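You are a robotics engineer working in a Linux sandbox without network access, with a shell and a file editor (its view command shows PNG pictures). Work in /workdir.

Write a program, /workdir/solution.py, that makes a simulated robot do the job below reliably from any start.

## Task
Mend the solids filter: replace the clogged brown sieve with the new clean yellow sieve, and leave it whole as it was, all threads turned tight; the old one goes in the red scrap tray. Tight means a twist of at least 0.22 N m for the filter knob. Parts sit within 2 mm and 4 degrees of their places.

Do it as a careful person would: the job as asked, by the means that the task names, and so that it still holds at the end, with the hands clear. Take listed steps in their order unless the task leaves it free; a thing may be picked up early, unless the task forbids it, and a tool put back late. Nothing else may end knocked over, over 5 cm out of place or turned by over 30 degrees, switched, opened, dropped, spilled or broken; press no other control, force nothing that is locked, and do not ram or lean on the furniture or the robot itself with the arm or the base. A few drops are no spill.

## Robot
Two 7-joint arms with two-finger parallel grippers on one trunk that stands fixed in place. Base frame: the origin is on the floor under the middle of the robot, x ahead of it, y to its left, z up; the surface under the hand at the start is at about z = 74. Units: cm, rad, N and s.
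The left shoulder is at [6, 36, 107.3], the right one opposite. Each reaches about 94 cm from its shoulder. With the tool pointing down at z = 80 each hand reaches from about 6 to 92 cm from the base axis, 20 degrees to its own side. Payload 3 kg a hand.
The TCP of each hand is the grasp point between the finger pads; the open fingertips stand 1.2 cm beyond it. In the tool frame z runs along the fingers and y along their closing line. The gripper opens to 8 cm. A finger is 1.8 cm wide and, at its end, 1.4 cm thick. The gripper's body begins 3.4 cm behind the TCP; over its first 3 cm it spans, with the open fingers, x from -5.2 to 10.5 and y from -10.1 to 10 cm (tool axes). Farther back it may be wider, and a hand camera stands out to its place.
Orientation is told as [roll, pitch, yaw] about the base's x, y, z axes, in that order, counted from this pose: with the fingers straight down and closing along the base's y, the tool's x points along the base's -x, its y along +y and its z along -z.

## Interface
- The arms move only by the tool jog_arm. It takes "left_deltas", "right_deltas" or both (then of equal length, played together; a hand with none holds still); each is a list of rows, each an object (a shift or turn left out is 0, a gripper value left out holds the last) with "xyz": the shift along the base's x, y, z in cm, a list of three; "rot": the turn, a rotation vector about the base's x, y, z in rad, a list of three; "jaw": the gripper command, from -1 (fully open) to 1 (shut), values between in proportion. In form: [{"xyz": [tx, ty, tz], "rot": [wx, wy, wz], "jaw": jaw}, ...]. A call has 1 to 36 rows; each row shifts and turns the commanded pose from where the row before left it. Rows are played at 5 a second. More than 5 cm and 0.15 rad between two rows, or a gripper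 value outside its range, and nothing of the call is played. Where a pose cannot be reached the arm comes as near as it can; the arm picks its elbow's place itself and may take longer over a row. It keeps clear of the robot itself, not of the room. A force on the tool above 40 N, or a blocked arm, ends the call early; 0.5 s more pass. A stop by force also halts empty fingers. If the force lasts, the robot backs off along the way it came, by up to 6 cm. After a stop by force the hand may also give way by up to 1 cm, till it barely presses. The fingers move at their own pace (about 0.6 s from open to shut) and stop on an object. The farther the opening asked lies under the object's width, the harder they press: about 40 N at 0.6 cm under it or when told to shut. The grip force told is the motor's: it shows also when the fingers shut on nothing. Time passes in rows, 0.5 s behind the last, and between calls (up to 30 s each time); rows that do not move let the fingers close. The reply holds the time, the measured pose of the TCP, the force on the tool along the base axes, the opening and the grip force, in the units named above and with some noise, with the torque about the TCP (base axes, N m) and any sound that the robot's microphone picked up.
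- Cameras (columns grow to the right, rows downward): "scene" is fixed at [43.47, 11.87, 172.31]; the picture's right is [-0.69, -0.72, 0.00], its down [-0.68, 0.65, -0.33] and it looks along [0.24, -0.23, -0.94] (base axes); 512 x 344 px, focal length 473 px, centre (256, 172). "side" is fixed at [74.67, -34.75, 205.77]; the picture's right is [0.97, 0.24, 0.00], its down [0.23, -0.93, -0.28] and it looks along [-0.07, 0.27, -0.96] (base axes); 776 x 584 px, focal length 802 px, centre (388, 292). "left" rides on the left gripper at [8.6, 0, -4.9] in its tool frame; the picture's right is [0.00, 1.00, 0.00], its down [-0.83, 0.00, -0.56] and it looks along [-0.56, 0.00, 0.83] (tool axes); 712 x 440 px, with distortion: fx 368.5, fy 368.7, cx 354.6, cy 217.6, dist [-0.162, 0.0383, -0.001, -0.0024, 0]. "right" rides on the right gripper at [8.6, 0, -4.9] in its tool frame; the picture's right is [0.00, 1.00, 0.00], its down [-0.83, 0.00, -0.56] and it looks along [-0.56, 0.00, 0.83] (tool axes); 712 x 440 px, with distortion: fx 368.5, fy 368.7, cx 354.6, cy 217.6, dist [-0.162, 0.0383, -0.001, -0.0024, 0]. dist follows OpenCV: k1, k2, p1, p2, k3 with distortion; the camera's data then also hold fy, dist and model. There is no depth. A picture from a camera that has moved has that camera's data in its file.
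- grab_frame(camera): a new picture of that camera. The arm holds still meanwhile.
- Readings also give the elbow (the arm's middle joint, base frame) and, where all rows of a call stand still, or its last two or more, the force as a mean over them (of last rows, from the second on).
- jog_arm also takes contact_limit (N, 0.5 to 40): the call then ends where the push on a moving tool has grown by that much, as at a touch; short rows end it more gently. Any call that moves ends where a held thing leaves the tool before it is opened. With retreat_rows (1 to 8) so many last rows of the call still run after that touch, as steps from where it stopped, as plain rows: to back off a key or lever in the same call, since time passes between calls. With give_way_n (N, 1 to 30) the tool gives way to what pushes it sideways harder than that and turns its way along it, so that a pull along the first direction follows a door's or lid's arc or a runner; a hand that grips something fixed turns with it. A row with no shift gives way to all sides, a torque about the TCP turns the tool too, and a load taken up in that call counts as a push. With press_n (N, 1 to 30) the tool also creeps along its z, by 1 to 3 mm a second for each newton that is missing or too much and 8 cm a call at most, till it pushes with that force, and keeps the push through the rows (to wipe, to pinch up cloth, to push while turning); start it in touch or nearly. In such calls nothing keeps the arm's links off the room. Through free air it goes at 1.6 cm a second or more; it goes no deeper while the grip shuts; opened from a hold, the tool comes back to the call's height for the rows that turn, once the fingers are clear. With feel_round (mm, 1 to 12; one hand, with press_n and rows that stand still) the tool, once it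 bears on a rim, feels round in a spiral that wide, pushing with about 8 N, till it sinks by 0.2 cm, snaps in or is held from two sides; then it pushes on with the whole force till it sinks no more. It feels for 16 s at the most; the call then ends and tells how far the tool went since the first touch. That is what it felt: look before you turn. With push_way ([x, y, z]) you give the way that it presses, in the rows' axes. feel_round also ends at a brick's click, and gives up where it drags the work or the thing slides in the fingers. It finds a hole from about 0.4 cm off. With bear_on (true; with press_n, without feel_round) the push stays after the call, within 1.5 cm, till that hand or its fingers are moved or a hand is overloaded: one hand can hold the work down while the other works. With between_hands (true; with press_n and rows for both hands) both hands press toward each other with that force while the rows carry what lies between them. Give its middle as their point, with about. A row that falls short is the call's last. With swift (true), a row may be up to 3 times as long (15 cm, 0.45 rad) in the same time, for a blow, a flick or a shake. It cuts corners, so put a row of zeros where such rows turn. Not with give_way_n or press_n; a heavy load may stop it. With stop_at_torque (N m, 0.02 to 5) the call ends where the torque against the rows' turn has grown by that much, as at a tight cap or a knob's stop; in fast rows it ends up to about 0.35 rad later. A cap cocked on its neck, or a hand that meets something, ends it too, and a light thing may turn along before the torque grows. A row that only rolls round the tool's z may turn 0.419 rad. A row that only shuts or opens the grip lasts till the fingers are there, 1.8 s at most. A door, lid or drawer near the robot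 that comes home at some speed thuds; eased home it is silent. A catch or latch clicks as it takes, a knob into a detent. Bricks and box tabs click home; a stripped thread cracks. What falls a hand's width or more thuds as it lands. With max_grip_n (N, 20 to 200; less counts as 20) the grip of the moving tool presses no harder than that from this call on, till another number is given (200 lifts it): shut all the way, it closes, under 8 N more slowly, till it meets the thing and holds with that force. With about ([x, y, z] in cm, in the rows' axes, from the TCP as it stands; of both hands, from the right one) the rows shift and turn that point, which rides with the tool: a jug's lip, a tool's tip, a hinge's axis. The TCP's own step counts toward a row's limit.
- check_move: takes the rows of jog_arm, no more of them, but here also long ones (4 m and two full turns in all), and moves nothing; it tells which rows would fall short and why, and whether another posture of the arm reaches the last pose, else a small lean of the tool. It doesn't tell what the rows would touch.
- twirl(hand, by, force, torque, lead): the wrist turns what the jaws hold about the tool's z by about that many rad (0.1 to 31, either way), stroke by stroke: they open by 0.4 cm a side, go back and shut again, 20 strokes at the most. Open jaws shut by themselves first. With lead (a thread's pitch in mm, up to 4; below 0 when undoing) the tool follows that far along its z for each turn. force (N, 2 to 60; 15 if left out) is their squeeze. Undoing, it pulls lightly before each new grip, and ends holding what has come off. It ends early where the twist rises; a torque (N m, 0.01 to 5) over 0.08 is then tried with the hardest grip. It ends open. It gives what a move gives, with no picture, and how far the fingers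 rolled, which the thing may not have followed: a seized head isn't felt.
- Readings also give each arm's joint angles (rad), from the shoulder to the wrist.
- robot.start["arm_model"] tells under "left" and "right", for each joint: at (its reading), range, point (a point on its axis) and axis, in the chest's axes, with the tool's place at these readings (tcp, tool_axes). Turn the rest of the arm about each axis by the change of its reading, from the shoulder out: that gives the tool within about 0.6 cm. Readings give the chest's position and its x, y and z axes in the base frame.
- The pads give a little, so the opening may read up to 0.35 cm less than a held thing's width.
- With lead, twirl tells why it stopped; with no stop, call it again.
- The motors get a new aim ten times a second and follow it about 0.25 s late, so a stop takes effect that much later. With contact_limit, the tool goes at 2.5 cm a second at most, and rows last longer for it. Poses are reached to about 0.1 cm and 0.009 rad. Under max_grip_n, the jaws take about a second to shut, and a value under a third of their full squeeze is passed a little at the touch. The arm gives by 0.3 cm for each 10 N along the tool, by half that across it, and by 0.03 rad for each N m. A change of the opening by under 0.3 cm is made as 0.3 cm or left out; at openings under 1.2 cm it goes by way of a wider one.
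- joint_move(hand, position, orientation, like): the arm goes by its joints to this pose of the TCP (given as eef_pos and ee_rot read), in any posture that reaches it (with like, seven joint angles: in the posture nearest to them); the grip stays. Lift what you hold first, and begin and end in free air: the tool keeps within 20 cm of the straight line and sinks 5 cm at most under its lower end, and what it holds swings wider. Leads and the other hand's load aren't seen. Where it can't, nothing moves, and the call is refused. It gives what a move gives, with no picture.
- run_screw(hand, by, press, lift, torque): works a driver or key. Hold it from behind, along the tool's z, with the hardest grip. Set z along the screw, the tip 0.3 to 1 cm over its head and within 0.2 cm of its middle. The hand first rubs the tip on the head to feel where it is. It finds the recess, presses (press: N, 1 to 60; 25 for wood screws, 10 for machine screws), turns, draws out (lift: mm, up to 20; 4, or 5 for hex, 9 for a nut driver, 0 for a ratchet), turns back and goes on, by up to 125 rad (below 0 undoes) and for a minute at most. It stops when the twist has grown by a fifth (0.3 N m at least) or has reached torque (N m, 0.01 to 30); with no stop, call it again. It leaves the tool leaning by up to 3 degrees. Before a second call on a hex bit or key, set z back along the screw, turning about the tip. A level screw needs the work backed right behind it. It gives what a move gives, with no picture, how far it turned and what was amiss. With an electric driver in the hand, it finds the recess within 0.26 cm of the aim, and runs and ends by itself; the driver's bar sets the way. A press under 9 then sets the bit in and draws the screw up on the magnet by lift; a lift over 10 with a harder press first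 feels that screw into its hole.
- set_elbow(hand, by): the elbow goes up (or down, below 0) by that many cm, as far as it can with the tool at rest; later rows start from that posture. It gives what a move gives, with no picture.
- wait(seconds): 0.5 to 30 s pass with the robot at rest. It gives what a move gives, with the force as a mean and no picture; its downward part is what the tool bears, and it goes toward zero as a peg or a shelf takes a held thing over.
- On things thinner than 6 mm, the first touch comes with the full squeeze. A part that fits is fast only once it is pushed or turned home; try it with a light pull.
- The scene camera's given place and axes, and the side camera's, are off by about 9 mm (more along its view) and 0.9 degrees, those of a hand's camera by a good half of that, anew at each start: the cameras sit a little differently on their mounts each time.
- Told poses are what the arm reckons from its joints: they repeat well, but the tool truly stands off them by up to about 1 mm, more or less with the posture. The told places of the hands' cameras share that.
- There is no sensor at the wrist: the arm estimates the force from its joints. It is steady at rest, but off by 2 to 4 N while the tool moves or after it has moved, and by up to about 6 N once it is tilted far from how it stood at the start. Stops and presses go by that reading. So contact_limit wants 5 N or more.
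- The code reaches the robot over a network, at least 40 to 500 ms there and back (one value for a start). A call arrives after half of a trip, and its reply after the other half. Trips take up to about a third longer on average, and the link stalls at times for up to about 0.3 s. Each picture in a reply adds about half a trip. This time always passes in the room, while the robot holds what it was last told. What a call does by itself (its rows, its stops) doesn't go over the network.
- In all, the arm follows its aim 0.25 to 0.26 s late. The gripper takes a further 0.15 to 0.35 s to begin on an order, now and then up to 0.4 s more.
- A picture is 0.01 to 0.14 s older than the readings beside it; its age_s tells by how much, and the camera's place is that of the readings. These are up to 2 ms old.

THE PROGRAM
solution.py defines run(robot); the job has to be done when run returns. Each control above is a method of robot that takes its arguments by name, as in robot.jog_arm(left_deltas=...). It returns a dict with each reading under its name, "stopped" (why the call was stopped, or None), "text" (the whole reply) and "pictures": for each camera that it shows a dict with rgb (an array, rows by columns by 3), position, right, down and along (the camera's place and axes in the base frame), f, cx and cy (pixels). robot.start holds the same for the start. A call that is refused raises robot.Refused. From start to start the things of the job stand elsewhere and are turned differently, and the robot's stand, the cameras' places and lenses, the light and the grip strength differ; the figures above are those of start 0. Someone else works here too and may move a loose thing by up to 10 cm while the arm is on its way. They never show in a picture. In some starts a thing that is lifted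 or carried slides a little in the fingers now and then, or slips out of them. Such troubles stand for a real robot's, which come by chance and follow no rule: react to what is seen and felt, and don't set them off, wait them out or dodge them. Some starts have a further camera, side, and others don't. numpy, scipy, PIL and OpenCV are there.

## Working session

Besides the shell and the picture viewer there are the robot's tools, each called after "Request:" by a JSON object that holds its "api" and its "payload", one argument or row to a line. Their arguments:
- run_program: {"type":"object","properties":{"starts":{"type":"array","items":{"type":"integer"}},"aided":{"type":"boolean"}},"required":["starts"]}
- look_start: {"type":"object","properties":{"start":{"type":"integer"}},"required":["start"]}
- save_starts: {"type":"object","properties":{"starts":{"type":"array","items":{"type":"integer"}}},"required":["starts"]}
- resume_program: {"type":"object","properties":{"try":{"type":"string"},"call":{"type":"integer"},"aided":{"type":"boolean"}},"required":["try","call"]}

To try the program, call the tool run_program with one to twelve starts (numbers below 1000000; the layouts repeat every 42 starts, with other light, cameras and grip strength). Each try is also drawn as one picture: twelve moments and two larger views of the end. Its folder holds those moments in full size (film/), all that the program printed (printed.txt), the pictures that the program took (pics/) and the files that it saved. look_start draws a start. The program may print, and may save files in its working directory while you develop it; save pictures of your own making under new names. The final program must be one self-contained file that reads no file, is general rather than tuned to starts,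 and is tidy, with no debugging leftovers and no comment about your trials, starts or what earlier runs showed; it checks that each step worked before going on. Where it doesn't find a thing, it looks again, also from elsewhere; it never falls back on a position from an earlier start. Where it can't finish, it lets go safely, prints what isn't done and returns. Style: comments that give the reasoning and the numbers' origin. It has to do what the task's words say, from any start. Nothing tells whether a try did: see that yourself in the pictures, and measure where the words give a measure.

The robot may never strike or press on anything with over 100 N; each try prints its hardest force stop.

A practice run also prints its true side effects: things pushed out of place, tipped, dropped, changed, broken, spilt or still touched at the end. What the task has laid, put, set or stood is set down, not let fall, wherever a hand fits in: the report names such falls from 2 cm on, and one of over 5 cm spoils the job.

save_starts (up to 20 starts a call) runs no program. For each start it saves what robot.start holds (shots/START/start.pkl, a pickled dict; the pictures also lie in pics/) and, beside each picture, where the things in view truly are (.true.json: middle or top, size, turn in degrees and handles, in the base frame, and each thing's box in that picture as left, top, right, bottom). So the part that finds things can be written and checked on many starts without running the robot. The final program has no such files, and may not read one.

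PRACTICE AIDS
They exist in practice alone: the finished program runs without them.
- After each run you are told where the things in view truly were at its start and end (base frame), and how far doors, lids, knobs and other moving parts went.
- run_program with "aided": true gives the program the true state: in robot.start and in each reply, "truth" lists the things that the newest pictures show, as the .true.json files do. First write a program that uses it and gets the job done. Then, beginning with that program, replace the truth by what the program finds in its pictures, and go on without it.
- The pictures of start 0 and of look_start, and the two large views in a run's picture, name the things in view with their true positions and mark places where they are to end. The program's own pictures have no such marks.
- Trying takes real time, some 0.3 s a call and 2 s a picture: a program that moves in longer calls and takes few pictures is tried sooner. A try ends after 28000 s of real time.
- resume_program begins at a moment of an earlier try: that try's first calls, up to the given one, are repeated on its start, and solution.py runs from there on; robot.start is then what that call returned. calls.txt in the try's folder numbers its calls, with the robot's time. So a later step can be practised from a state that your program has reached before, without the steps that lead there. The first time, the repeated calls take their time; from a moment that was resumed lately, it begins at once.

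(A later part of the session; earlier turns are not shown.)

```bash
cd /workdir && wc -l src/*.py && cat src/c_job.py
```

```text
  504 src/a_vision.py
  283 src/b_hand.py
  869 src/c_job.py
   33 src/d_drop.py
   48 src/d_exp.py
   18 src/d_flip.py
   21 src/d_full_old.py
 1776 total


# ----------------------------------------------------------------- the parts

# seat:  height of the part's foot above the filter's foot when it is in place
# grip:  the TCP's height above the part's foot; width: the opening on it
# lean:  of the hand. A sieve lies so deep that the rod would meet an upright
#        palm; leaning lets the rod pass beside it, with the TCP 0.2 cm off the axis.
# mouth: height of the bore's lower end above the foot
# bulk:  (radius, height) of the cylinders that enclose the part
# holds: ways to take it when it has fallen or lies cramped
Part = namedtuple('Part', 'name shape fallen seat grip width lean mouth bulk holds')
Hold = namedtuple('Hold', 'at width lean')  # the TCP and the lean in the part's axes


def holds(at, width, leans):
    return [Hold(at, width, lean) for lean in leans]


# Leaning dips a fingertip's corner by 0.3 cm, so those holds sit farther out.
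# From below (a lean near pi), the lid is pinched by its wall. Sieve and baffle are as
# wide as the open fingers, which therefore come down round a chord, 0.35 cm clear.
LEANS, BELOW, CHORD = (0.4, -0.4, 0.75, -0.75), math.pi, 7.8
KNOB_HOLDS = (holds((0, 0, 1.3), 3.8, [0]) + holds((0, 0, 1.6), 3.8, LEANS)
              + holds((0, 0, 1.1), 3.8, [1.15, 1.57]) + holds((0, 0, 0.3), 3.8, [BELOW])
              + holds((0, 0, 0), 3.8, [BELOW - 0.4, BELOW + 0.4]))
LID_HOLDS = (holds((0, 0, 3.2), 2.95, [0]) + holds((0, 0, 3.45), 2.95, LEANS)
             + holds((0, 4.45, 0.15), 1.45, [BELOW])
             + holds((0, 4.45, -0.1), 1.45, [BELOW - 0.4, BELOW + 0.4]))
BAFFLE_HOLDS = (holds((0, 0, 2.0), 2.3, (0, *LEANS))
                + [Hold((x, 0, -0.1), CHORD, BELOW) for x in (-2.75, 2.75)])
SIEVE_HOLDS = (holds((0, 0, 4.4), 2.15, (0, *LEANS, 1.0))
               + [Hold((x, 0, 0.6), CHORD, BELOW) for x in (-2.55, 2.55)])

KNOB = Part('knob', KNOB_SHAPE, FALLEN_KNOB, seat=11.2, grip=1.3, width=3.8, lean=0, mouth=0,
            bulk=((2.0, 1.6),), holds=KNOB_HOLDS)
LID = Part('lid', LID_SHAPE, FALLEN_LID, seat=7.9, grip=3.2, width=2.95, lean=0, mouth=1.0,
           bulk=((5.2, 1.9), (1.5, 3.3)), holds=LID_HOLDS)
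BAFFLE = Part('baffle', BAFFLE_SHAPE, FALLEN_BAFFLE, seat=7.2, grip=2.2, width=2.3, lean=0, mouth=0,
              bulk=((4.1, 0.3), (1.2, 1.8)), holds=BAFFLE_HOLDS)
OLD_SIEVE = Part('brown sieve', OLD_SIEVE_SHAPE, FALLEN_OLD_SIEVE, seat=2.4, grip=5.15, width=2.15,
                 lean=0.58, mouth=0, bulk=((4.0, 2.7), (1.1, 4.8)), holds=SIEVE_HOLDS)
NEW_SIEVE = OLD_SIEVE._replace(name='yellow sieve', shape=NEW_SIEVE_SHAPE, fallen=FALLEN_NEW_SIEVE)
CLOGGED = [OLD_SIEVE, BAFFLE, LID, KNOB]  # the stack on the rod, from below
MENDED = [NEW_SIEVE, BAFFLE, LID, KNOB]
PARTS = CLOGGED + [NEW_SIEVE]

TABLE_Z = 74.0      # as the task tells it; the pictures then give it exactly
BOARD = 1.0         # thickness of the board that the filter and the tray stand on
BOARD_FRONT = 13.0  # how far it comes out before the rod
BOARD_BACK = 19.0   # and behind it, where the leaflet stands
WALLS = 58.5        # from the rod to either side wall
TRAY_FLOOR = 0.4
RIM = 8.4           # of the bowl, above its foot
CARRY = 19.3        # TCP height above the board at which a held sieve clears the knob by 1.3 cm
SWING = 25.0        # the same for a move by the joints, which may sink by 5 cm
HANDS_APART = 22    # each hand spans 10.5 cm round its axis
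PITCH = 0.125       # of the M8 thread
THREAD_END = 12.0   # height of the knob's foot where it leaves the thread, six turns up
TIGHT = 0.4         # N m: well over the 0.22 asked for, and the filter still stays in its brackets
SURE = 0.55         # right fits mostly have a support of 0.7 or more, wrong ones up to 0.5
TRIES = 4
STEPS = 100         # the job takes 17 when all goes well
SETBACKS = 20       # the most that are made good before giving up; a dead end counts 10


def on_rod(part):
    """The part's shape as it shows in the bowl, behind the wall and the rod."""
    if part is LID:  # its far rim vanishes against the light board
        shape = Shape(part.name, LID_EDGES, part.shape.solids)
    else:  # in the bowl's shade, either sieve shows by brightness rather than by hue
        shape = copy.copy(OLD_SIEVE_SHAPE if part is NEW_SIEVE else part.shape)
    shape.solids = list(shape.solids) + [(a, b, low - part.seat, high - part.seat)
                                         for a, b, low, high in BOWL_SOLIDS]
    return shape


def looks_right(view, shape, pose):
    """The two sieves have the same edges, so their colour has to tell them apart.

    Against the picture's grey, the hub and rim have about 0.47 as much blue as
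    green on the yellow one, and about 0.7 on the brown one.
    """
    if shape not in (NEW_SIEVE_SHAPE, OLD_SIEVE_SHAPE):
        return True
    points = np.concatenate([ring(0.75, 4.8, LIGHT)[0], ring(3.83, 2.62, LIGHT)[0]])
    colours = pick_pixels(view.rgb, view.project(pose(points))) / np.median(view.rgb, (0, 1))
    yellow = np.percentile(colours[:, 2] / (colours[:, 1] + 1e-3), 35) < 0.56
    return yellow == (shape is NEW_SIEVE_SHAPE)


def grip_on(part, pose, R):
    """The tool's usual place on an upright part, for the tool axes R."""
    aside = -0.2 * R[:, 2] * (1, 1, 0) / math.sin(NEW_SIEVE.lean)
    return Pose(pose.p + part.grip * UP + aside, R)


def tools_for(hold, pose):
    """The tool's poses for a hold, every 15 degrees round the part's axis."""
    return [pose @ upright((0, 0, 0), k * math.pi / 12) @ Pose(hold.at, attitude(0, hold.lean))
            for k in range(24)]


# ------------------------------------------------------------------- the job

class Job:
    def __init__(self, robot):
        self.robot = robot
        self.hands = Hand(robot, 'left'), Hand(robot, 'right')
        self.hand = None  # the one at work; the other keeps out of its way
        self.filter = Pose((0, 0, TABLE_Z + BOARD))
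        self.stack = list(CLOGGED)
        self.places = {}  # by name, where each loose thing was last seen
        self.part = None  # the one being worked on
        self.astray = False  # whether that part has to be found again
        self.tried = []  # the hands and tool axes with which fallen parts were gone for
        self.baffle_yaw = None
        self.opened = self.scrapped = self.tight = False

    @property
    def board(self):
        return self.filter.p[2]

    @property
    def levels(self):
        """The heights that a loose part can stand at: table, board and tray."""
        return self.board - BOARD, self.board, self.board + TRAY_FLOOR

    @property
    def able_hands(self):
        return [hand for hand in self.hands if hand.calibrated]

    @property
    def filter_shape(self):
        if KNOB in self.stack:
            return CLOSED_BOWL if self.opened else WHOLE_FILTER
        return LIDDED_BOWL if LID in self.stack else OPEN_BOWL

    def on_axis(self, height):
        return self.filter.p + height * UP

    # ---- getting about

    def use_hand_for(self, place):
        """Put the hand to work that has the shorter stretch to both the place and the filter."""
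        def stretch(hand):
            return (apart(place, self.other(hand).rest.p) < HANDS_APART,
                    max(apart(hand.shoulder, place), apart(hand.shoulder, self.filter.p)))

        self.use(min(self.able_hands, key=stretch))

    def other(self, hand):
        return next(h for h in self.hands if h is not hand)

    def use(self, hand):
        if hand is not self.hand:
            self.hand = self.other(hand)
            self.retire()
            self.hand = hand

    def travel(self, goal, opening=None):
        """Up, across and down again, above everything on the table."""
        hand, here = self.hand, self.hand.pose
        safe = self.board + CARRY
        if hand.load:
            edges = hand.load.grasp(hand.load.part.fallen.at)
            safe = self.board + ROD_TOP + 1.5 - min((edges @ R[2]).min() for R in (here.R, goal.R))
        if apart(here.p, goal.p) > 2.5 or np.linalg.norm(turn_vector(goal.R @ here.R.T)) > 0.3:
            if here.p[2] < safe - 0.5:
                hand.arrive(hand.jog(hand.rows_to(raised(here, safe - here.p[2]))))
            above = raised(goal, max(safe - goal.p[2], 0))
            if hand.load or not hand.swing_to(above):
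                hand.go(above, opening=opening)
        hand.go(goal, opening=opening)

    def retire(self):
        """Back near its shoulder, where it is out of the other arm's way."""
        self.travel(self.hand.rest)

    def keeps_clear(self, hand, tool):
        """Whether fingers and wrist stay off trunk, leaflet, walls and the other hand."""
        return all(15 < p[0] < self.filter.p[0] + BOARD_BACK
                   and abs(p[1] - self.filter.p[1]) < WALLS - 13.5  # the hand's span and 3 cm
                   and apart(p, self.other(hand).rest.p) > HANDS_APART
                   for p in (tool.p, backed(tool, 22).p))

    def ease(self, hand, tool):
        return hand.arm.ease(tool) if self.keeps_clear(hand, tool) else -1.0

    def attitudes(self, place, lean):
        """Ways to hold the hand over a place, the best first.

        Leaning straight towards the shoulder would bring the hand in line with
        the forearm, so the lean is turned aside, by choice away from the wall.
        """
        hand = self.hand
        steps = sorted(range(-11, 13), key=abs)
        if not lean:
            return [attitude(0.26 * k) for k in steps[:13]]
        usual = hand.facing(place) + 1.04 * hand.side
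        choices = [attitude(usual + 0.26 * k * hand.side, lean) for k in steps]
        heights = self.board + 5, self.board + CARRY + 3
        return sorted(choices, key=lambda R: -min(
            AT_EASE, *(self.ease(hand, Pose((*place[:2], z), R)) for z in heights)))

    def roomy_attitude(self, place, part, tool_for, opening):
        """The best attitude whose pose, tool_for(R), is in reach and touches nothing, or None."""
        room = [(min(self.room_at(tool_for(R), opening, part), 1.0), R)
                for R in self.attitudes(place, part.lean)]
        for gap, R in sorted(room, key=lambda choice: -choice[0]):
            tool = tool_for(R)
            if (gap > 0 and self.keeps_clear(self.hand, tool)
                    and self.hand.reaches(tool, self.board + CARRY - tool.p[2])):
                return R
        return None

    def look_at(self, target, distance, lean=0.0):
        """A picture with the target so far beyond the fingers, or None if out of reach."""
        hand = self.hand
        # From afar, the tool's axis runs up to the picture's edge; 24 degrees is its middle.
        aside = 0 if hand.load else 0.45 * max(distance - 14, 0)
        for lean in [hand.load.part.lean] if hand.load else (lean, NEW_SIEVE.lean, 0.9):
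            R = self.attitudes(target, lean)[0]
            goal = Pose(target + R @ (aside, 0, -distance), R)
            if self.room_at(goal, OPEN) > 1 and self.ease(hand, goal) > 0.3 and hand.reaches(goal):
                self.travel(goal, None if hand.load else OPEN)
                return self.see_past_load() if hand.load else hand.look()
        return None

    def room_at(self, tool, opening, taking=None):
        """The least gap between the hand and the things on the table."""
        points = tool(hand_hull(opening))
        x, y, z = (points - self.filter.p).T
        # Upright posts (x, y, radius, top): bowl, rod, nozzles, brackets, loose parts.
        posts = [(0, 0, 5.3, 9.9 if LID in self.stack else 8.7),
                 (0, 0, 2.0 if len(self.stack) > 1 else 0.6, 12.8),
                 (0, 6.5, 1.6, 7.6), (0, -6.5, 1.6, 7.6)]
        posts += [(a, b, 1.1, 1.5) for a in (-5.7, 5.7) for b in (-5.7, 5.7)]
        for part in PARTS:
            if part is not taking and part.name in self.places:
                a, b, foot = self.places[part.name].p - self.filter.p
                posts += [(a, b, radius, foot + height) for radius, height in part.bulk]
        gaps = [np.maximum(np.hypot(x - a, y - b) - radius, z - top).min()
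                for a, b, radius, top in posts]
        if TRAY.name in self.places:  # its wall
            u, v, height = self.places[TRAY.name].inverse()(points).T
            beside = np.abs(np.maximum(abs(u) - 6.3, abs(v) - 7.3)) - 0.3
            gaps.append(np.maximum(beside, height - 3).min())
        # Fingertips may come close to the table, the board and the filter's foot plate.
        floor = np.select([np.maximum(abs(x), abs(y)) < 6, x > -BOARD_FRONT], [0.7, 0], -BOARD)
        return min(gaps) if (z >= floor - 0.1).all() else (z - floor).min()

    # ---- finding things

    def find_in(self, view, shape, centre, radius):
        """The pose of a loose thing near the centre, or None."""
        levels = self.levels
        if view and shape is TRAY:
            view, levels = view.only_red(), [self.board]
        for z in levels[:2] if view else []:
            found = search(view, shape, np.array([*centre[:2], z]), radius, 0.4)
            # Two facing walls, which leave the tray's place open, give up to 0.6.
            plain = found.support > (0.65 if shape is TRAY else SURE)
            if plain and looks_right(view, shape, found.pose):
                z = min(levels, key=lambda level: abs(level - found.pose.p[2]))
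                start = Pose((*found.pose.p[:2], z), found.pose.R)
                return fit([view], shape, start, (1, 1, 0.02, 0, 0, 0.2 * bool(shape.period))).pose
        return None

    def survey(self):
        """Find the filter, the tray and the new sieve, as far as they show from the start."""
        middle = np.array([68.0, 0.0, self.board])  # of where both hands can work
        views = [hand.view for hand in self.hands]
        sweep = [(hand, middle + (x, hand.shoulder[1] / 5, RIM + 24))
                 for x in (-16, -4, -28) for hand in self.hands]
        while True:
            found = max((search(view, WHOLE_FILTER, middle, 28, 1.0) for view in views),
                        key=lambda f: f.support)
            if found.support > SURE:
                break
            if not sweep:
                raise Setback('the filter was not found')
            hand, station = sweep.pop(0)
            self.use(hand)
            self.travel(Pose(station, attitude(0)))
            views = [hand.look()]
        self.filter = found.pose
        for hand in sorted(self.hands, key=lambda h: -apart(h.shoulder, self.filter.p)):
            self.use(hand)
            self.calibrate()
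        if not self.able_hands:
            raise Setback('neither hand gets a good look at the filter')
        for shape in (NEW_SIEVE_SHAPE, TRAY):
            for view in views:
                pose = self.find_in(view, shape, self.filter.p, 38)
                if pose:
                    self.places[shape.name] = pose
< truncated lines 307-559 >
...he rod')
        if part is KNOB:
            return self.unscrew(pose.p[2])
        if part is BAFFLE and self.baffle_yaw is None:
            self.baffle_yaw = pose.yaw
        pose = Pose(self.on_axis(part.seat), pose.R)
        grip = grip_on(part, pose, self.attitudes(pose.p, part.lean)[0])
        # On a sieve, fingers opened wider than this would land on the bowl's rim.
        opening = part.width + (0.75 if part.lean else 1.8)
        self.travel(raised(grip, ROD_TOP + 3.0 - part.seat - part.grip), opening)
        self.hand.go(raised(grip, 2.2), 1.5)
        self.close_on(part, pose, grip)
        if not self.comes_free(12):
            raise Setback(f'the {part.name} sticks in the filter')
        self.draw_off()

    def comes_free(self, force):
        """Whether the held part follows a short pull alone; if not, it is let go.

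        The filter weighs 9 N and stands loose between brackets 1.5 cm high, so
        the pull ends before it could leave them.
        """
        hand = self.hand
        z = hand.pose.p[2]
        if not hand.feel_to(z + 0.7, 0.15, force) and hand.borne < 7:
            return True
        hand.feel_to(z, 0.15, 15)
        hand.open(hand.opening + 0.9)
        return False

    def draw_off(self):
        part = self.hand.load.part
        self.stack.remove(part)
        if self.hand.feel_to(self.board + ROD_TOP + 1.0 + part.grip, 0.5, 20):
            raise Setback(f'the {part.name} sticks on the rod')

    def holding_at(self, foot, R):
        """The tool's pose, headed like R, at which the held part stands on foot."""
        load = self.hand.load
        if load.askew:  # on its lowest edge, from where it settles by itself
            R = attitude(heading_of(R), load.lean)
            edges = load.grasp(load.part.fallen.at) @ R.T
            return Pose(foot - (*edges.mean(0)[:2], edges[:, 2].min()), R)
        level = load.grasp.inverse()
        return upright(foot, heading_of(R) - heading_of(level.R)) @ level

    def stand_down(self, foot, R):
        """Lower the held part till it stands, and let go; returns whether it stood on foot."""
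        hand, part = self.hand, self.hand.load.part
        goal = self.holding_at(foot, R)
        hand.go(raised(goal, hand.pose.p[2] - goal.p[2]))
        if not hand.feel_to(goal.p[2] + 0.4, 0.4, 7) or hand.pose.p[2] < goal.p[2] + 0.6:
            hand.feel_to(goal.p[2] - 0.4, 0.12, 5)
        if hand.pose.p[2] > goal.p[2] + 0.6:
            return False
        self.places[part.name] = Pose(foot)
        hand.open(part.width + 1.5)
        hand.go(raised(hand.pose, 4.0), 2.0)
        return True

    def park(self):
        """Set the held part on a bare patch of the table, in front of the board."""
        hand, part = self.hand, self.hand.load.part
        # Two rows; within each, first the spots where an upright hand is least cramped.
        spots = [spot for x in (-21.5, -32) for spot in sorted(
            (self.filter.p + (x, y, -BOARD) for y in sorted(range(-36, 37, 3), key=abs)),
            key=lambda spot: -min(self.ease(hand, Pose(spot, attitude(0))), 0.4))]
        # Each thing takes up its own radius and 2.5 cm for the fingers; the tray is 15 cm long.
        radius = part.bulk[0][0]
        taken = [(self.places[other.name].p, radius + other.bulk[0][0] + 2.5)
                 for other in PARTS if other.name in self.places]
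        taken.append((self.places[TRAY.name].p, radius + 10))
        for spot in spots:
            if any(apart(spot, place) < within for place, within in taken):
                continue
            R = self.attitudes(spot, hand.load.lean if abs(hand.load.lean) > 0.2 else 0)[0]
            view = self.ease(hand, self.holding_at(spot, R)) > 0.12 and self.look_at(spot, 21)
            if view and is_bare(view, spot, radius + 1.0):
                self.travel(raised(self.holding_at(spot, R), 2.0))
                self.see_past_load()
                if self.stand_down(spot, R):
                    return
            if view:
                taken.append((spot, 4))
        raise DeadEnd(f'there is no free place for the {part.name}')

    def scrap(self):
        """Set the held sieve on the floor of the tray."""
        tray = self.places[TRAY.name]
        floor = tray.p + TRAY_FLOOR * UP
        R = self.roomy_attitude(tray.p, OLD_SIEVE, lambda R: self.holding_at(floor, R), 4.0)
        if R is None:
            raise DeadEnd('the hand does not get into the tray')
        # From just above the tray's 3 cm wall: is the tray still there?
        self.travel(raised(self.holding_at(tray.p, R), 4.5))
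        seen = self.find_in(self.see_past_load(), TRAY, tray.p, 4)
        if seen is None or apart(seen.p, tray.p) > 1.5:
            self.locate(TRAY)
            raise Setback('the tray is not where it was')
        tray = self.places[TRAY.name] = seen
        if not self.stand_down(tray.p + TRAY_FLOOR * UP, R):
            raise Setback('the brown sieve does not get down to the floor of the tray')
        # The floor leaves the sieve 2.3 cm on each side.
        if apart(self.locate(OLD_SIEVE_SHAPE, OLD_SIEVE.lean).p, tray.p) > 2.3:
            raise Setback('the brown sieve is not in the tray')
        self.scrapped = True

    # ---- onto the rod

    def thread_on(self, R):
        """Bring the held part's bore onto the rod, whose pointed tip forgives 0.15 cm."""
        hand, part = self.hand, self.hand.load.part
        entry = ROD_TOP - part.mouth
        self.travel(self.holding_at(self.on_axis(ROD_TOP + 1.0), R))
        self.see_past_load()
        goal = self.holding_at(self.on_axis(entry), R)
        hand.line_up(raised(goal, 0.4))
        # The knob only sinks 0.5 cm, down to the start of its thread, and needs a push for it.
        depth = 0.3 if part is KNOB else 0.75
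        hand.feel_to(goal.p[2] - 0.9, 0.1, 6)
        for options in ({}, {'feel_round': 3}, None):
            if hand.pose.p[2] > goal.p[2] - depth:
                self.see_past_load()
            if (hand.pose @ hand.load.grasp).p[2] < self.board + entry - depth:
                return
            if options is not None:
                hand.press(5, **options)
        hand.feel_to(hand.pose.p[2] + 1.0 + part.mouth, 0.3, 7)
        self.sight_filter(part.lean)
        raise Setback(f'the {part.name} does not go onto the rod')

    def fit_on(self):
        """Slide the held part down the rod onto its seat, and let go."""
        hand, part = self.hand, self.hand.load.part
        R = self.attitudes(self.filter.p, part.lean)[0]
        self.thread_on(R)
        if part is BAFFLE:  # its spokes go back as they were
            turned = self.baffle_yaw + heading_of(hand.load.grasp.inverse().R)
            R = attitude(wrap(turned, BAFFLE_SHAPE.period))
        if part is not KNOB:
            seat = self.holding_at(self.on_axis(part.seat), R)
            hand.go(raised(seat, hand.pose.p[2] - seat.p[2]))
            for force in (8, 12, 16):
                held_up = hand.feel_to(seat.p[2] + 0.35, 0.35, force)
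                if not held_up or hand.pose.p[2] < seat.p[2] + 1.5:
                    break
            hand.feel_to(seat.p[2] - 0.25, 0.1, 5)
            if hand.pose.p[2] > seat.p[2] + 1.5:
                raise Setback(f'the {part.name} sticks on its way down the rod')
        hand.open(part.width + (0.75 if part.lean else 1.5))
        self.stack.append(part)
        hand.go(raised(hand.pose, self.board + ROD_TOP + 4 - hand.pose.p[2]), 1.5)
        if self.seated(self.sight_filter(part.lean), part) is None:
            raise Setback(f'the {part.name} does not show on its seat')

    # ---- the knob

    def centre_on_knob(self, foot):
        """With the open fingers round the knob, get onto its axis and height."""
        R = attitude(heading_of(self.hand.pose.R))
        self.hand.line_up(Pose((*self.filter.p[:2], foot + KNOB.grip), R), 0.08)

    def reach_round_knob(self, foot):
        hand, grip = self.hand, Pose((*self.filter.p[:2], foot + KNOB.grip), attitude(0))
        self.travel(raised(grip, 3.0), KNOB.width + 1.5)
        hand.line_up(raised(grip, 2.0), 0.08)
        if hand.feel_to(grip.p[2], 0.4, 8):
            raise Setback('the fingers do not get round the knob')

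    def unscrew(self, foot):
        """Turn the knob, whose foot is at that height, off its thread and lift it away."""
        hand = self.hand
        self.reach_round_knob(foot)
        self.opened = True
        while foot < self.board + ROD_TOP + 0.5:
            # Each stroke uses all but 0.25 rad at either end of the wrist's range.
            hand.roll(hand.roll_room[1] - 0.25)
            self.centre_on_knob(foot)
            hand.shut()
            if abs(hand.opening - KNOB.width) > 0.4:
                raise Setback('the knob is not between the fingers')
            stroke = hand.roll_room[0] + 0.25
            hand.roll(stroke)
            foot -= PITCH * stroke / (2 * math.pi)
            if foot > self.board + THREAD_END + 0.03:
                held = Pose(hand.pose.p - KNOB.grip * UP)
                hand.load = Load(KNOB, hand.opening, hand.pose.inverse() @ held, False)
                if self.comes_free(7):
                    return self.draw_off()
            hand.open(KNOB.width + 1.4)
        raise Setback('the knob does not come off')

    def tighten(self):
        """Run the knob down its thread, till it has twice withstood the full twist."""
        hand = self.hand
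        pose = self.seated(self.sight_filter(0), KNOB)
        if pose is None:
            raise Setback('the knob does not show on the rod')
        self.reach_round_knob(pose.p[2])
        stops = 0
        for _ in range(8):  # a call makes nearly three turns
            stopped = hand.note(self.robot.twirl(hand=hand.name, by=31, force=15, torque=TIGHT,
                                                 lead=10 * PITCH))
            stops = stops + 1 if 'rose to the torque' in (stopped or '') else 0
            if stops == 2:
                break
            self.centre_on_knob(max(hand.pose.p[2] - KNOB.grip, self.board + KNOB.seat))
        hand.go(raised(hand.pose, 4.0), 2.0)
        pose = self.seated(self.sight_filter(0), KNOB)
        if stops < 2 or pose is None or abs(pose.p[2] - self.board - KNOB.seat) > 0.2:
            raise Setback('the knob is not tight on the lid')
        self.tight = True

    # ---- the plan

    def step(self):
        """Do the next thing that the state of the work calls for."""
        right_so_far = self.stack == MENDED[:len(self.stack)]
        wanted = MENDED[len(self.stack):][:1] if right_so_far and self.scrapped else []
        load = self.hand.load
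        if load and load.from_below:
            self.hand_over()
        elif load and not load.askew and load.part is OLD_SIEVE:
            self.scrap()
        elif load and not load.askew and load.part in wanted:
            self.fit_on()
        elif load:
            self.park()
        elif self.astray:
            self.find_again()
        elif not right_so_far:
            self.part = self.stack[-1]
            if self.part is OLD_SIEVE:
                self.use_hand_for(self.places[TRAY.name].p)
                self.use_hand_for(self.locate(TRAY).p)
            else:
                self.use_hand_for(self.filter.p)
            self.take_off_rod(self.part)
        elif not self.scrapped or wanted:
            self.part = wanted[0] if wanted else OLD_SIEVE
            self.use_hand_for(self.places[self.part.name].p)
            self.take_loose(self.part)
        else:
            self.part = KNOB
            self.use_hand_for(self.filter.p)
            self.tighten()

    def back_off(self):
        """After a setback: straight up and clear, with empty fingers opened first."""
        hand = self.hand
        if not hand.load:
            self.astray = self.part is not None
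            if self.astray and self.part.name not in self.places:
                self.places[self.part.name] = Pose((*hand.pose.p[:2], self.board))
            if self.astray and hand.reading[hand.name + '_grasp_force'] > 1:
                hand.open(max(hand.opening, self.part.width) + 0.75)
        if hand.pose.p[2] < self.board + CARRY - 0.5:
            hand.feel_to(self.board + CARRY, 0.5, 20)
        if abs(hand.reading[hand.name + '_elbow'][1]) > abs(hand.shoulder[1]) + 4:
            hand.note(self.robot.set_elbow(hand=hand.name, by=20))  # up is away from the wall

    def find_again(self):
        """The part may have dropped back onto the rod, or anywhere else and any way up."""
        part = self.part
        self.stack = [other for other in self.stack if other is not part]
        if apart(self.places[part.name].p, self.filter.p) < 8:
            # From high enough to clear a part that lies across the bowl.
            self.use_hand_for(self.filter.p)
            view = self.look_at(self.on_axis(RIM), 14, part.lean)
            if view and self.seated(view, part):
                self.stack.append(part)
                del self.places[part.name]
        if part not in self.stack:
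            pose = self.locate_fallen(part)
            # The fit gives the height of the foot and of the rim to 0.15 cm.
            aloft = min(abs(pose.p[2] - level) for level in self.levels)
            if max(aloft, pose.tilt * part.bulk[0][0]) > 0.27:
                return self.take_anyhow(part, pose)
        self.astray = False

    def work(self):
        setbacks, surveyed, clear = 0, False, True
        for _ in range(STEPS):
            try:
                if not clear:
                    self.back_off()
                    clear = True
                if not surveyed:
                    self.survey()
                    surveyed = True
                self.step()
            except Setback as setback:
                print(f'Setback: {setback}.')
                setbacks += 10 if isinstance(setback, DeadEnd) else 1
                clear = self.hand is None
            if self.tight or setbacks >= SETBACKS or sum(hand.knocks for hand in self.hands) > 2:
                return

    def leave(self):
        """Set down what is still held, and take the hand away."""
        for action in (self.back_off, lambda: self.hand.load and self.park(), self.retire):
            try:
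                if self.hand:
                    action()
            except Setback as setback:
                print(f'While leaving: {setback}.')

    def left_undone(self):
        missing = [part for k, part in enumerate(MENDED) if self.stack[:k + 1] != MENDED[:k + 1]]
        return (['the brown sieve is not in the tray'] * (not self.scrapped)
                + [f'the {part.name} is not fitted' for part in missing]
                + ['the knob is not tight'] * (not self.tight))


def run(robot):
    job = Job(robot)
    job.work()
    job.leave()
    undone = job.left_undone()
    print('Not done: ' + '; '.join(undone) + '.' if undone else 'The filter is mended.')
```

```bash
cd /workdir && sed -n 300,562p src/c_job.py
```

```text
                self.locate(shape)

    def calibrate(self):
        """Fit the camera's seat and the filter's place together, from several sides."""
        hand, target, lean = self.hand, self.on_axis(RIM + 1), NEW_SIEVE.lean
        best = heading_of(self.attitudes(target, lean)[0])
        # Heading, lean and distance: turning tells the camera's seat from the filter's place.
        stations = [(0, 0, 10), (-1.6 * hand.side, 0, 12),
                    (hand.facing(target) + 0.3 * hand.side, 0, 10),
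                    (best + 0.4 * hand.side, lean, 13), (best, lean, 20), (best, lean, 10)]
        views = []
        for heading, tilt, distance in stations:
            R = attitude(heading, tilt)
            goal = Pose(target - distance * R[:, 2], R)
            if self.ease(hand, goal) > 0.3 and hand.reaches(goal):
                self.travel(goal, OPEN)
                views.append(hand.look())
        if len(views) < 2:
            return
        found = search(views[-1], WHOLE_FILTER, self.filter.p, 4, 0.5)
        found = fit(views, WHOLE_FILTER, found.pose, (1, 1, 1, 0, 0, 0.2),
                    (12, 9, 6, 4, 3, 2, 2), (0.3, 0.3, 0.3, 0.02, 0.02, 0.02))
        if found.support > SURE:
            self.filter, hand.mount, hand.calibrated = found.pose, views[0].mount, True

    def sight_filter(self, lean):
        """Measure the rod's place anew; returns the picture."""
        # A held part hides the bowl from closer than 14 cm.
        nearest = 14 if self.hand.load else 10
        for distance, radius in ((nearest, 0.8), (17, 4), (23, 12)):
            view = self.look_at(self.on_axis(RIM), distance, lean)
            found = view and search(view, self.filter_shape, self.filter.p, radius, 0.02)
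            if found and found.support > SURE:
                self.filter = Pose((*found.pose.p[:2], self.board), found.pose.R)
                return view
        raise Setback('the filter is no longer made out')

    def seated(self, view, part):
        """The part's pose if the picture shows it on the rod, or None."""
        # The knob may be anywhere from the lid up to the rod's tip.
        heights = np.arange(part.seat, ROD_TOP if part is KNOB else part.seat + 0.1, 0.4)
        found = max((search(view, on_rod(part), self.on_axis(z), 0.3, 0.3) for z in heights),
                    key=lambda f: f.support)
        right = found.support > SURE and apart(found.pose.p, self.filter.p) < 0.35
        return found.pose if right else None

    def looks_for(self, name, near, lean):
        """Pictures, each with its target and how far round that it shows the table.

        They begin where the thing was last seen, and then go all over the table.
        """
        last = self.places.get(name)
        around = [self.filter.p + (x, y, 0)
                  for y in (20, 0, -20, 38, -38) for x in (-4, -19, 11, -33)]
        around = sorted(around, key=lambda target: apart(target, last.p)) if last else around
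        looks = [(last.p, near), (last.p, 28)] if last else []
        for target, distance in looks + [(target, 28) for target in around]:
            if not self.hand.load:
                self.use_hand_for(target)
            view = self.look_at(target, distance, lean)
            if view:
                yield view, target, 0.8 * distance
        raise DeadEnd(f'the {name} was not found within reach')

    def locate(self, shape, lean=0.0):
        """Where a loose thing stands upright."""
        for view, target, radius in self.looks_for(shape.name, 21 if shape is TRAY else 16, lean):
            pose = self.find_in(view, shape, target, radius)
            if pose:
                self.places[shape.name] = pose
                return pose

    def locate_fallen(self, part):
        """Where and how a part lies that may have come down any way."""
        radius, height = part.bulk[0][0], part.bulk[-1][1]
        step = 0.3 if part is KNOB else 0.4
        ruled_out = [(pose.p, 1.5) for name, pose in self.places.items()
                     if name not in (part.name, TRAY.name)]
        # This lean brings the camera over the target, so that the filter hides little.
        for view, target, _ in self.looks_for(part.name, 19, NEW_SIEVE.lean):
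            # Its middle may be low over the table, propped up on something, or on the filter.
            layers = [grid(np.array([*target[:2], self.board + z]), 13, step)
                      for z in (height / 2, height / 2 + 0.8 * radius)]
            if apart(target, self.filter.p) < 16:
                layers.insert(1, grid(self.on_axis(RIM + 2.5), 6, step))
            for middles in layers:
                for place, within in ruled_out:
                    middles = middles[np.linalg.norm((middles - place)[:, :2], axis=1) > within]
                glimpse = len(middles) and search_fallen([view], part.fallen, middles, step)
                if glimpse and glimpse.support > 0.38:
                    middle = glimpse.pose(height / 2 * UP)
                    pose = self.inspect(part, middle, step)
                    if pose:
                        self.places[part.name] = pose
                        return pose
                    ruled_out.append((middle, 2.5))

    def inspect(self, part, middle, step):
        """The part's pose from three sides, or None if it is not near that middle.

        A single picture leaves its height open by 2.5 cm, and which side is up.
        """
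        views = [self.look_at(middle + (0, y, 0), 14, lean)
                 for y, lean in ((0, NEW_SIEVE.lean), (6, 0), (-6, 0))]
        views = [view for view in views if view]
        if len(views) < 2:
            return None
        middles = column(middle, 1.6, step, np.arange(-2.7, 2.8, step))
        pose, support = search_fallen(views, part.fallen, middles, step)
        plain = support > (0.45 if part is LID else SURE)  # the clear lid shows fewer edges
        on_top = pose(part.fallen.at)[:, 2].min() > self.board - BOARD - 0.35
        return pose if plain and on_top and looks_right(views[0], part.shape, pose) else None

    def see_past_load(self):
        """A picture in which the held part is measured, and then left out."""
        hand, load = self.hand, self.hand.load
        view, shape = hand.look(), load.part.fallen if load.askew else load.part.shape
        expected = view.tool @ load.grasp
        places = column(expected.p, 1.0, 0.1, np.arange(-1.3, 0.5, 0.15))  # it may have slid
        scores = scan(view, shape, places, [expected.R], 0.1, 0 * UP if load.askew else None)
        slid = Pose(places[np.argmax(scores)], expected.R)
        yaw = 0.3 * bool(shape.period)
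        found = max((fit([view], shape, start, (0.3, 0.3, 0.3, 0, 0, yaw), (9, 6, 4, 3, 2, 2))
                     for start in (expected, slid)), key=lambda f: f.support)
        # This close view gives a tilt only to 0.03 rad, so a new one needs clear evidence.
        tipped = fit([view], shape, slid, (0.5, 0.5, 0.5, 0.2, 0.2, 0.2 if load.askew else yaw),
                     (16, 12, 9, 6, 4, 3, 2, 2))
        change = np.linalg.norm(tipped.pose.R[:, 2] - expected.R[:, 2])
        if tipped.support > found.support + 0.1 and change > 0.05:
            found = tipped
        if found.support > 0.35:
            hand.load = load._replace(grasp=view.tool.inverse() @ found.pose)
        view.blocks.append((view.tool @ hand.load.grasp)(shape.at * 1.03))
        return view

    # ---- taking and setting down

    def close_on(self, part, pose, tool, hold=None):
        """Slide the open fingers round the part, and shut them.

        The usual grip comes from above, another hold along the fingers.
        """
        hand = self.hand
        start = backed(tool, 3.0) if hold else raised(tool, hand.pose.p[2] - tool.p[2])
        way = (tool.p - start.p) / np.linalg.norm(tool.p - start.p)
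        hand.line_up(start, 0.07)
        hand.feel(way * (way @ (tool.p - hand.pose.p)), 0.3, 7)
        if way @ (tool.p - hand.pose.p) > (0.5 if hold else 0.25):
            raise Setback(f'the fingers do not get round the {part.name}')
        if hold and hold.width == CHORD:
            # A chord would be squeezed out, so the fingers first slide on towards the diameter.
            hand.feel(0.6 * (pose(hold.at[2] * UP) - tool.p), 0.2, 7)
        hand.shut()
        if abs(hand.opening - (hold or part).width) > (0.55 if hold else 0.35):
            raise Setback(f'the {part.name} is not between the fingers')
        hand.load = Load(part, hand.opening, hand.pose.inverse() @ pose, bool(hold))
        self.places.pop(part.name, None)

    def take_loose(self, part):
        """Pick a part up from the table, following it if it is moved meanwhile."""
        opening = part.width + 2.4
        for _ in range(TRIES):
            pose = self.locate(part.shape, part.lean)
            self.use_hand_for(pose.p)
            R = self.roomy_attitude(pose.p, part, lambda R: grip_on(part, pose, R), opening)
            if R is None:
                return self.take_anyhow(part, pose)
            self.travel(raised(grip_on(part, pose, R), 3.5), opening)
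            seen = self.find_in(self.hand.look(), part.shape, pose.p, 1.5)
            if seen and apart(seen.p, pose.p) < 1.0:
                self.close_on(part, seen, grip_on(part, seen, R))
                return self.hand.go(raised(self.hand.pose, 3.0), 1.0)
        raise Setback(f'the {part.name} does not show from close by')

    def take_anyhow(self, part, pose):
        """Pick up a part that is tilted, upside down or cramped, by the hold that suits best."""
        choices = []
        for hold in part.holds:
            opening = min(hold.width + 1.6, OPEN)
            for tool in tools_for(hold, pose):
                if tool.R[2, 2] > -0.55:  # the fingers stay within 1 rad of straight down
                    continue
                room = min(self.room_at(backed(tool, by), opening, part) for by in (0, 3))
                for hand in self.able_hands if room > 0 else ():
                    ease = min(self.ease(hand, tool), self.ease(hand, raised(backed(tool, 3), 6)))
                    repeats = sum(hand is h and np.linalg.norm(tool.R - R) < 1
                                  for h, R in self.tried)
                    # Room and ease count up to where they suffice; then a square hold is firmest.
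                    merit = (2 * min(room, 0.8) + 3 * min(ease, AT_EASE)
                             - 0.6 * abs(math.sin(hold.lean)) - 0.5 * tool.R[2, 2]
                             + 0.4 * (hand is self.hand) - repeats)
                    if ease > 0.1:
                        choices.append((merit, hand, hold, tool, opening))
        if not choices:
            raise DeadEnd(f'no hand gets at the {part.name} at {pose.p.round(1)}')
        _, hand, hold, tool, opening = max(choices, key=lambda choice: choice[0])
        self.tried.append((hand, tool.R))
        self.use(hand)
        self.travel(raised(backed(tool, 3), 6), opening)
        if hand.feel(-6 * UP, 0.5, 8):
            raise Setback(f'the hand meets something above the {part.name}')
        self.close_on(part, pose, tool, hold)
        self.astray = True  # it has to be looked at again once it is set down
        if hand.feel(3 * UP, 0.3, 12):
            raise Setback(f'the {part.name} is caught')
        # Such holds wind up the wrist. High up, the joints can unwind it.
        hand.arrive(hand.jog(hand.rows_to(raised(hand.pose, self.board + SWING - hand.pose.p[2]))))
        hand.swing_to(Pose(hand.pose.p, attitude(0)))

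    def hand_over(self):
        """Turn over a part that is held from below: the other hand takes it from its top."""
        giver, taker, part = self.hand, self.other(self.hand), self.hand.load.part
        hold = part.holds[0]
        opening = hold.width + 2.4
        # Both arms are at ease here with level hands, and clear the table and the filter.
        meeting = Pose((46, 0, self.board + SWING), attitude(0))
        on_its_side = Pose(meeting.p, turn((-taker.side * math.pi / 2, 0, 0)))
        offers = [on_its_side @ upright((0, 0, 0), k * math.pi / 6) @ giver.load.grasp.inverse()
                  for k in range(12)]
        self.travel(meeting)
        try:
            if not any(map(giver.swing_to, sorted(offers, key=giver.arm.ease, reverse=True)[:6])):
                raise DeadEnd(f'the {giver.name} hand cannot hold out the {part.name}')
            self.see_past_load()
            pose = giver.pose @ giver.load.grasp
            body = KDTree(giver.pose(hand_hull(giver.opening + 1)))

            def merit(tool):
                gap = body.query(tool(hand_hull(opening)))[0].min()
                return min(gap, 3) + 3 * min(taker.arm.ease(tool), AT_EASE)

            takes = sorted(tools_for(hold, pose), key=merit, reverse=True)[:4]
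            take = next((tool for tool in takes if taker.swing_to(backed(tool, 12))), None)
            if take is None:
                raise DeadEnd(f'the {taker.name} hand cannot reach for the {part.name}')
            taker.go(backed(take, 3), 2.0, opening)
            self.hand = taker
            self.close_on(part, pose, take, hold)
        finally:
            self.hand = taker if taker.load else giver
            empty = self.other(self.hand)
            empty.open(empty.opening + 1.4)
            empty.go(backed(empty.pose, 10), 1.5)
            empty.swing_to(empty.rest)
            self.hand.swing_to(meeting)

    def take_off_rod(self, part):
        """Grip the top part of the stack and draw it off the rod."""
        pose = self.seated(self.sight_filter(part.lean), part)
        if pose is None:
            raise Setback(f'the {part.name} does not show on the rod')
        if part is KNOB:
            return self.unscrew(pose.p[2])
        if part is BAFFLE and self.baffle_yaw is None:
            self.baffle_yaw = pose.yaw
        pose = Pose(self.on_axis(part.seat), pose.R)
        grip = grip_on(part, pose, self.attitudes(pose.p, part.lean)[0])
        # On a sieve, fingers opened wider than this would land on the bowl's rim.
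        opening = part.width + (0.75 if part.lean else 1.8)
        self.travel(raised(grip, ROD_TOP + 3.0 - part.seat - part.grip), opening)
        self.hand.go(raised(grip, 2.2), 1.5)
        self.close_on(part, pose, grip)
        if not self.comes_free(12):
```

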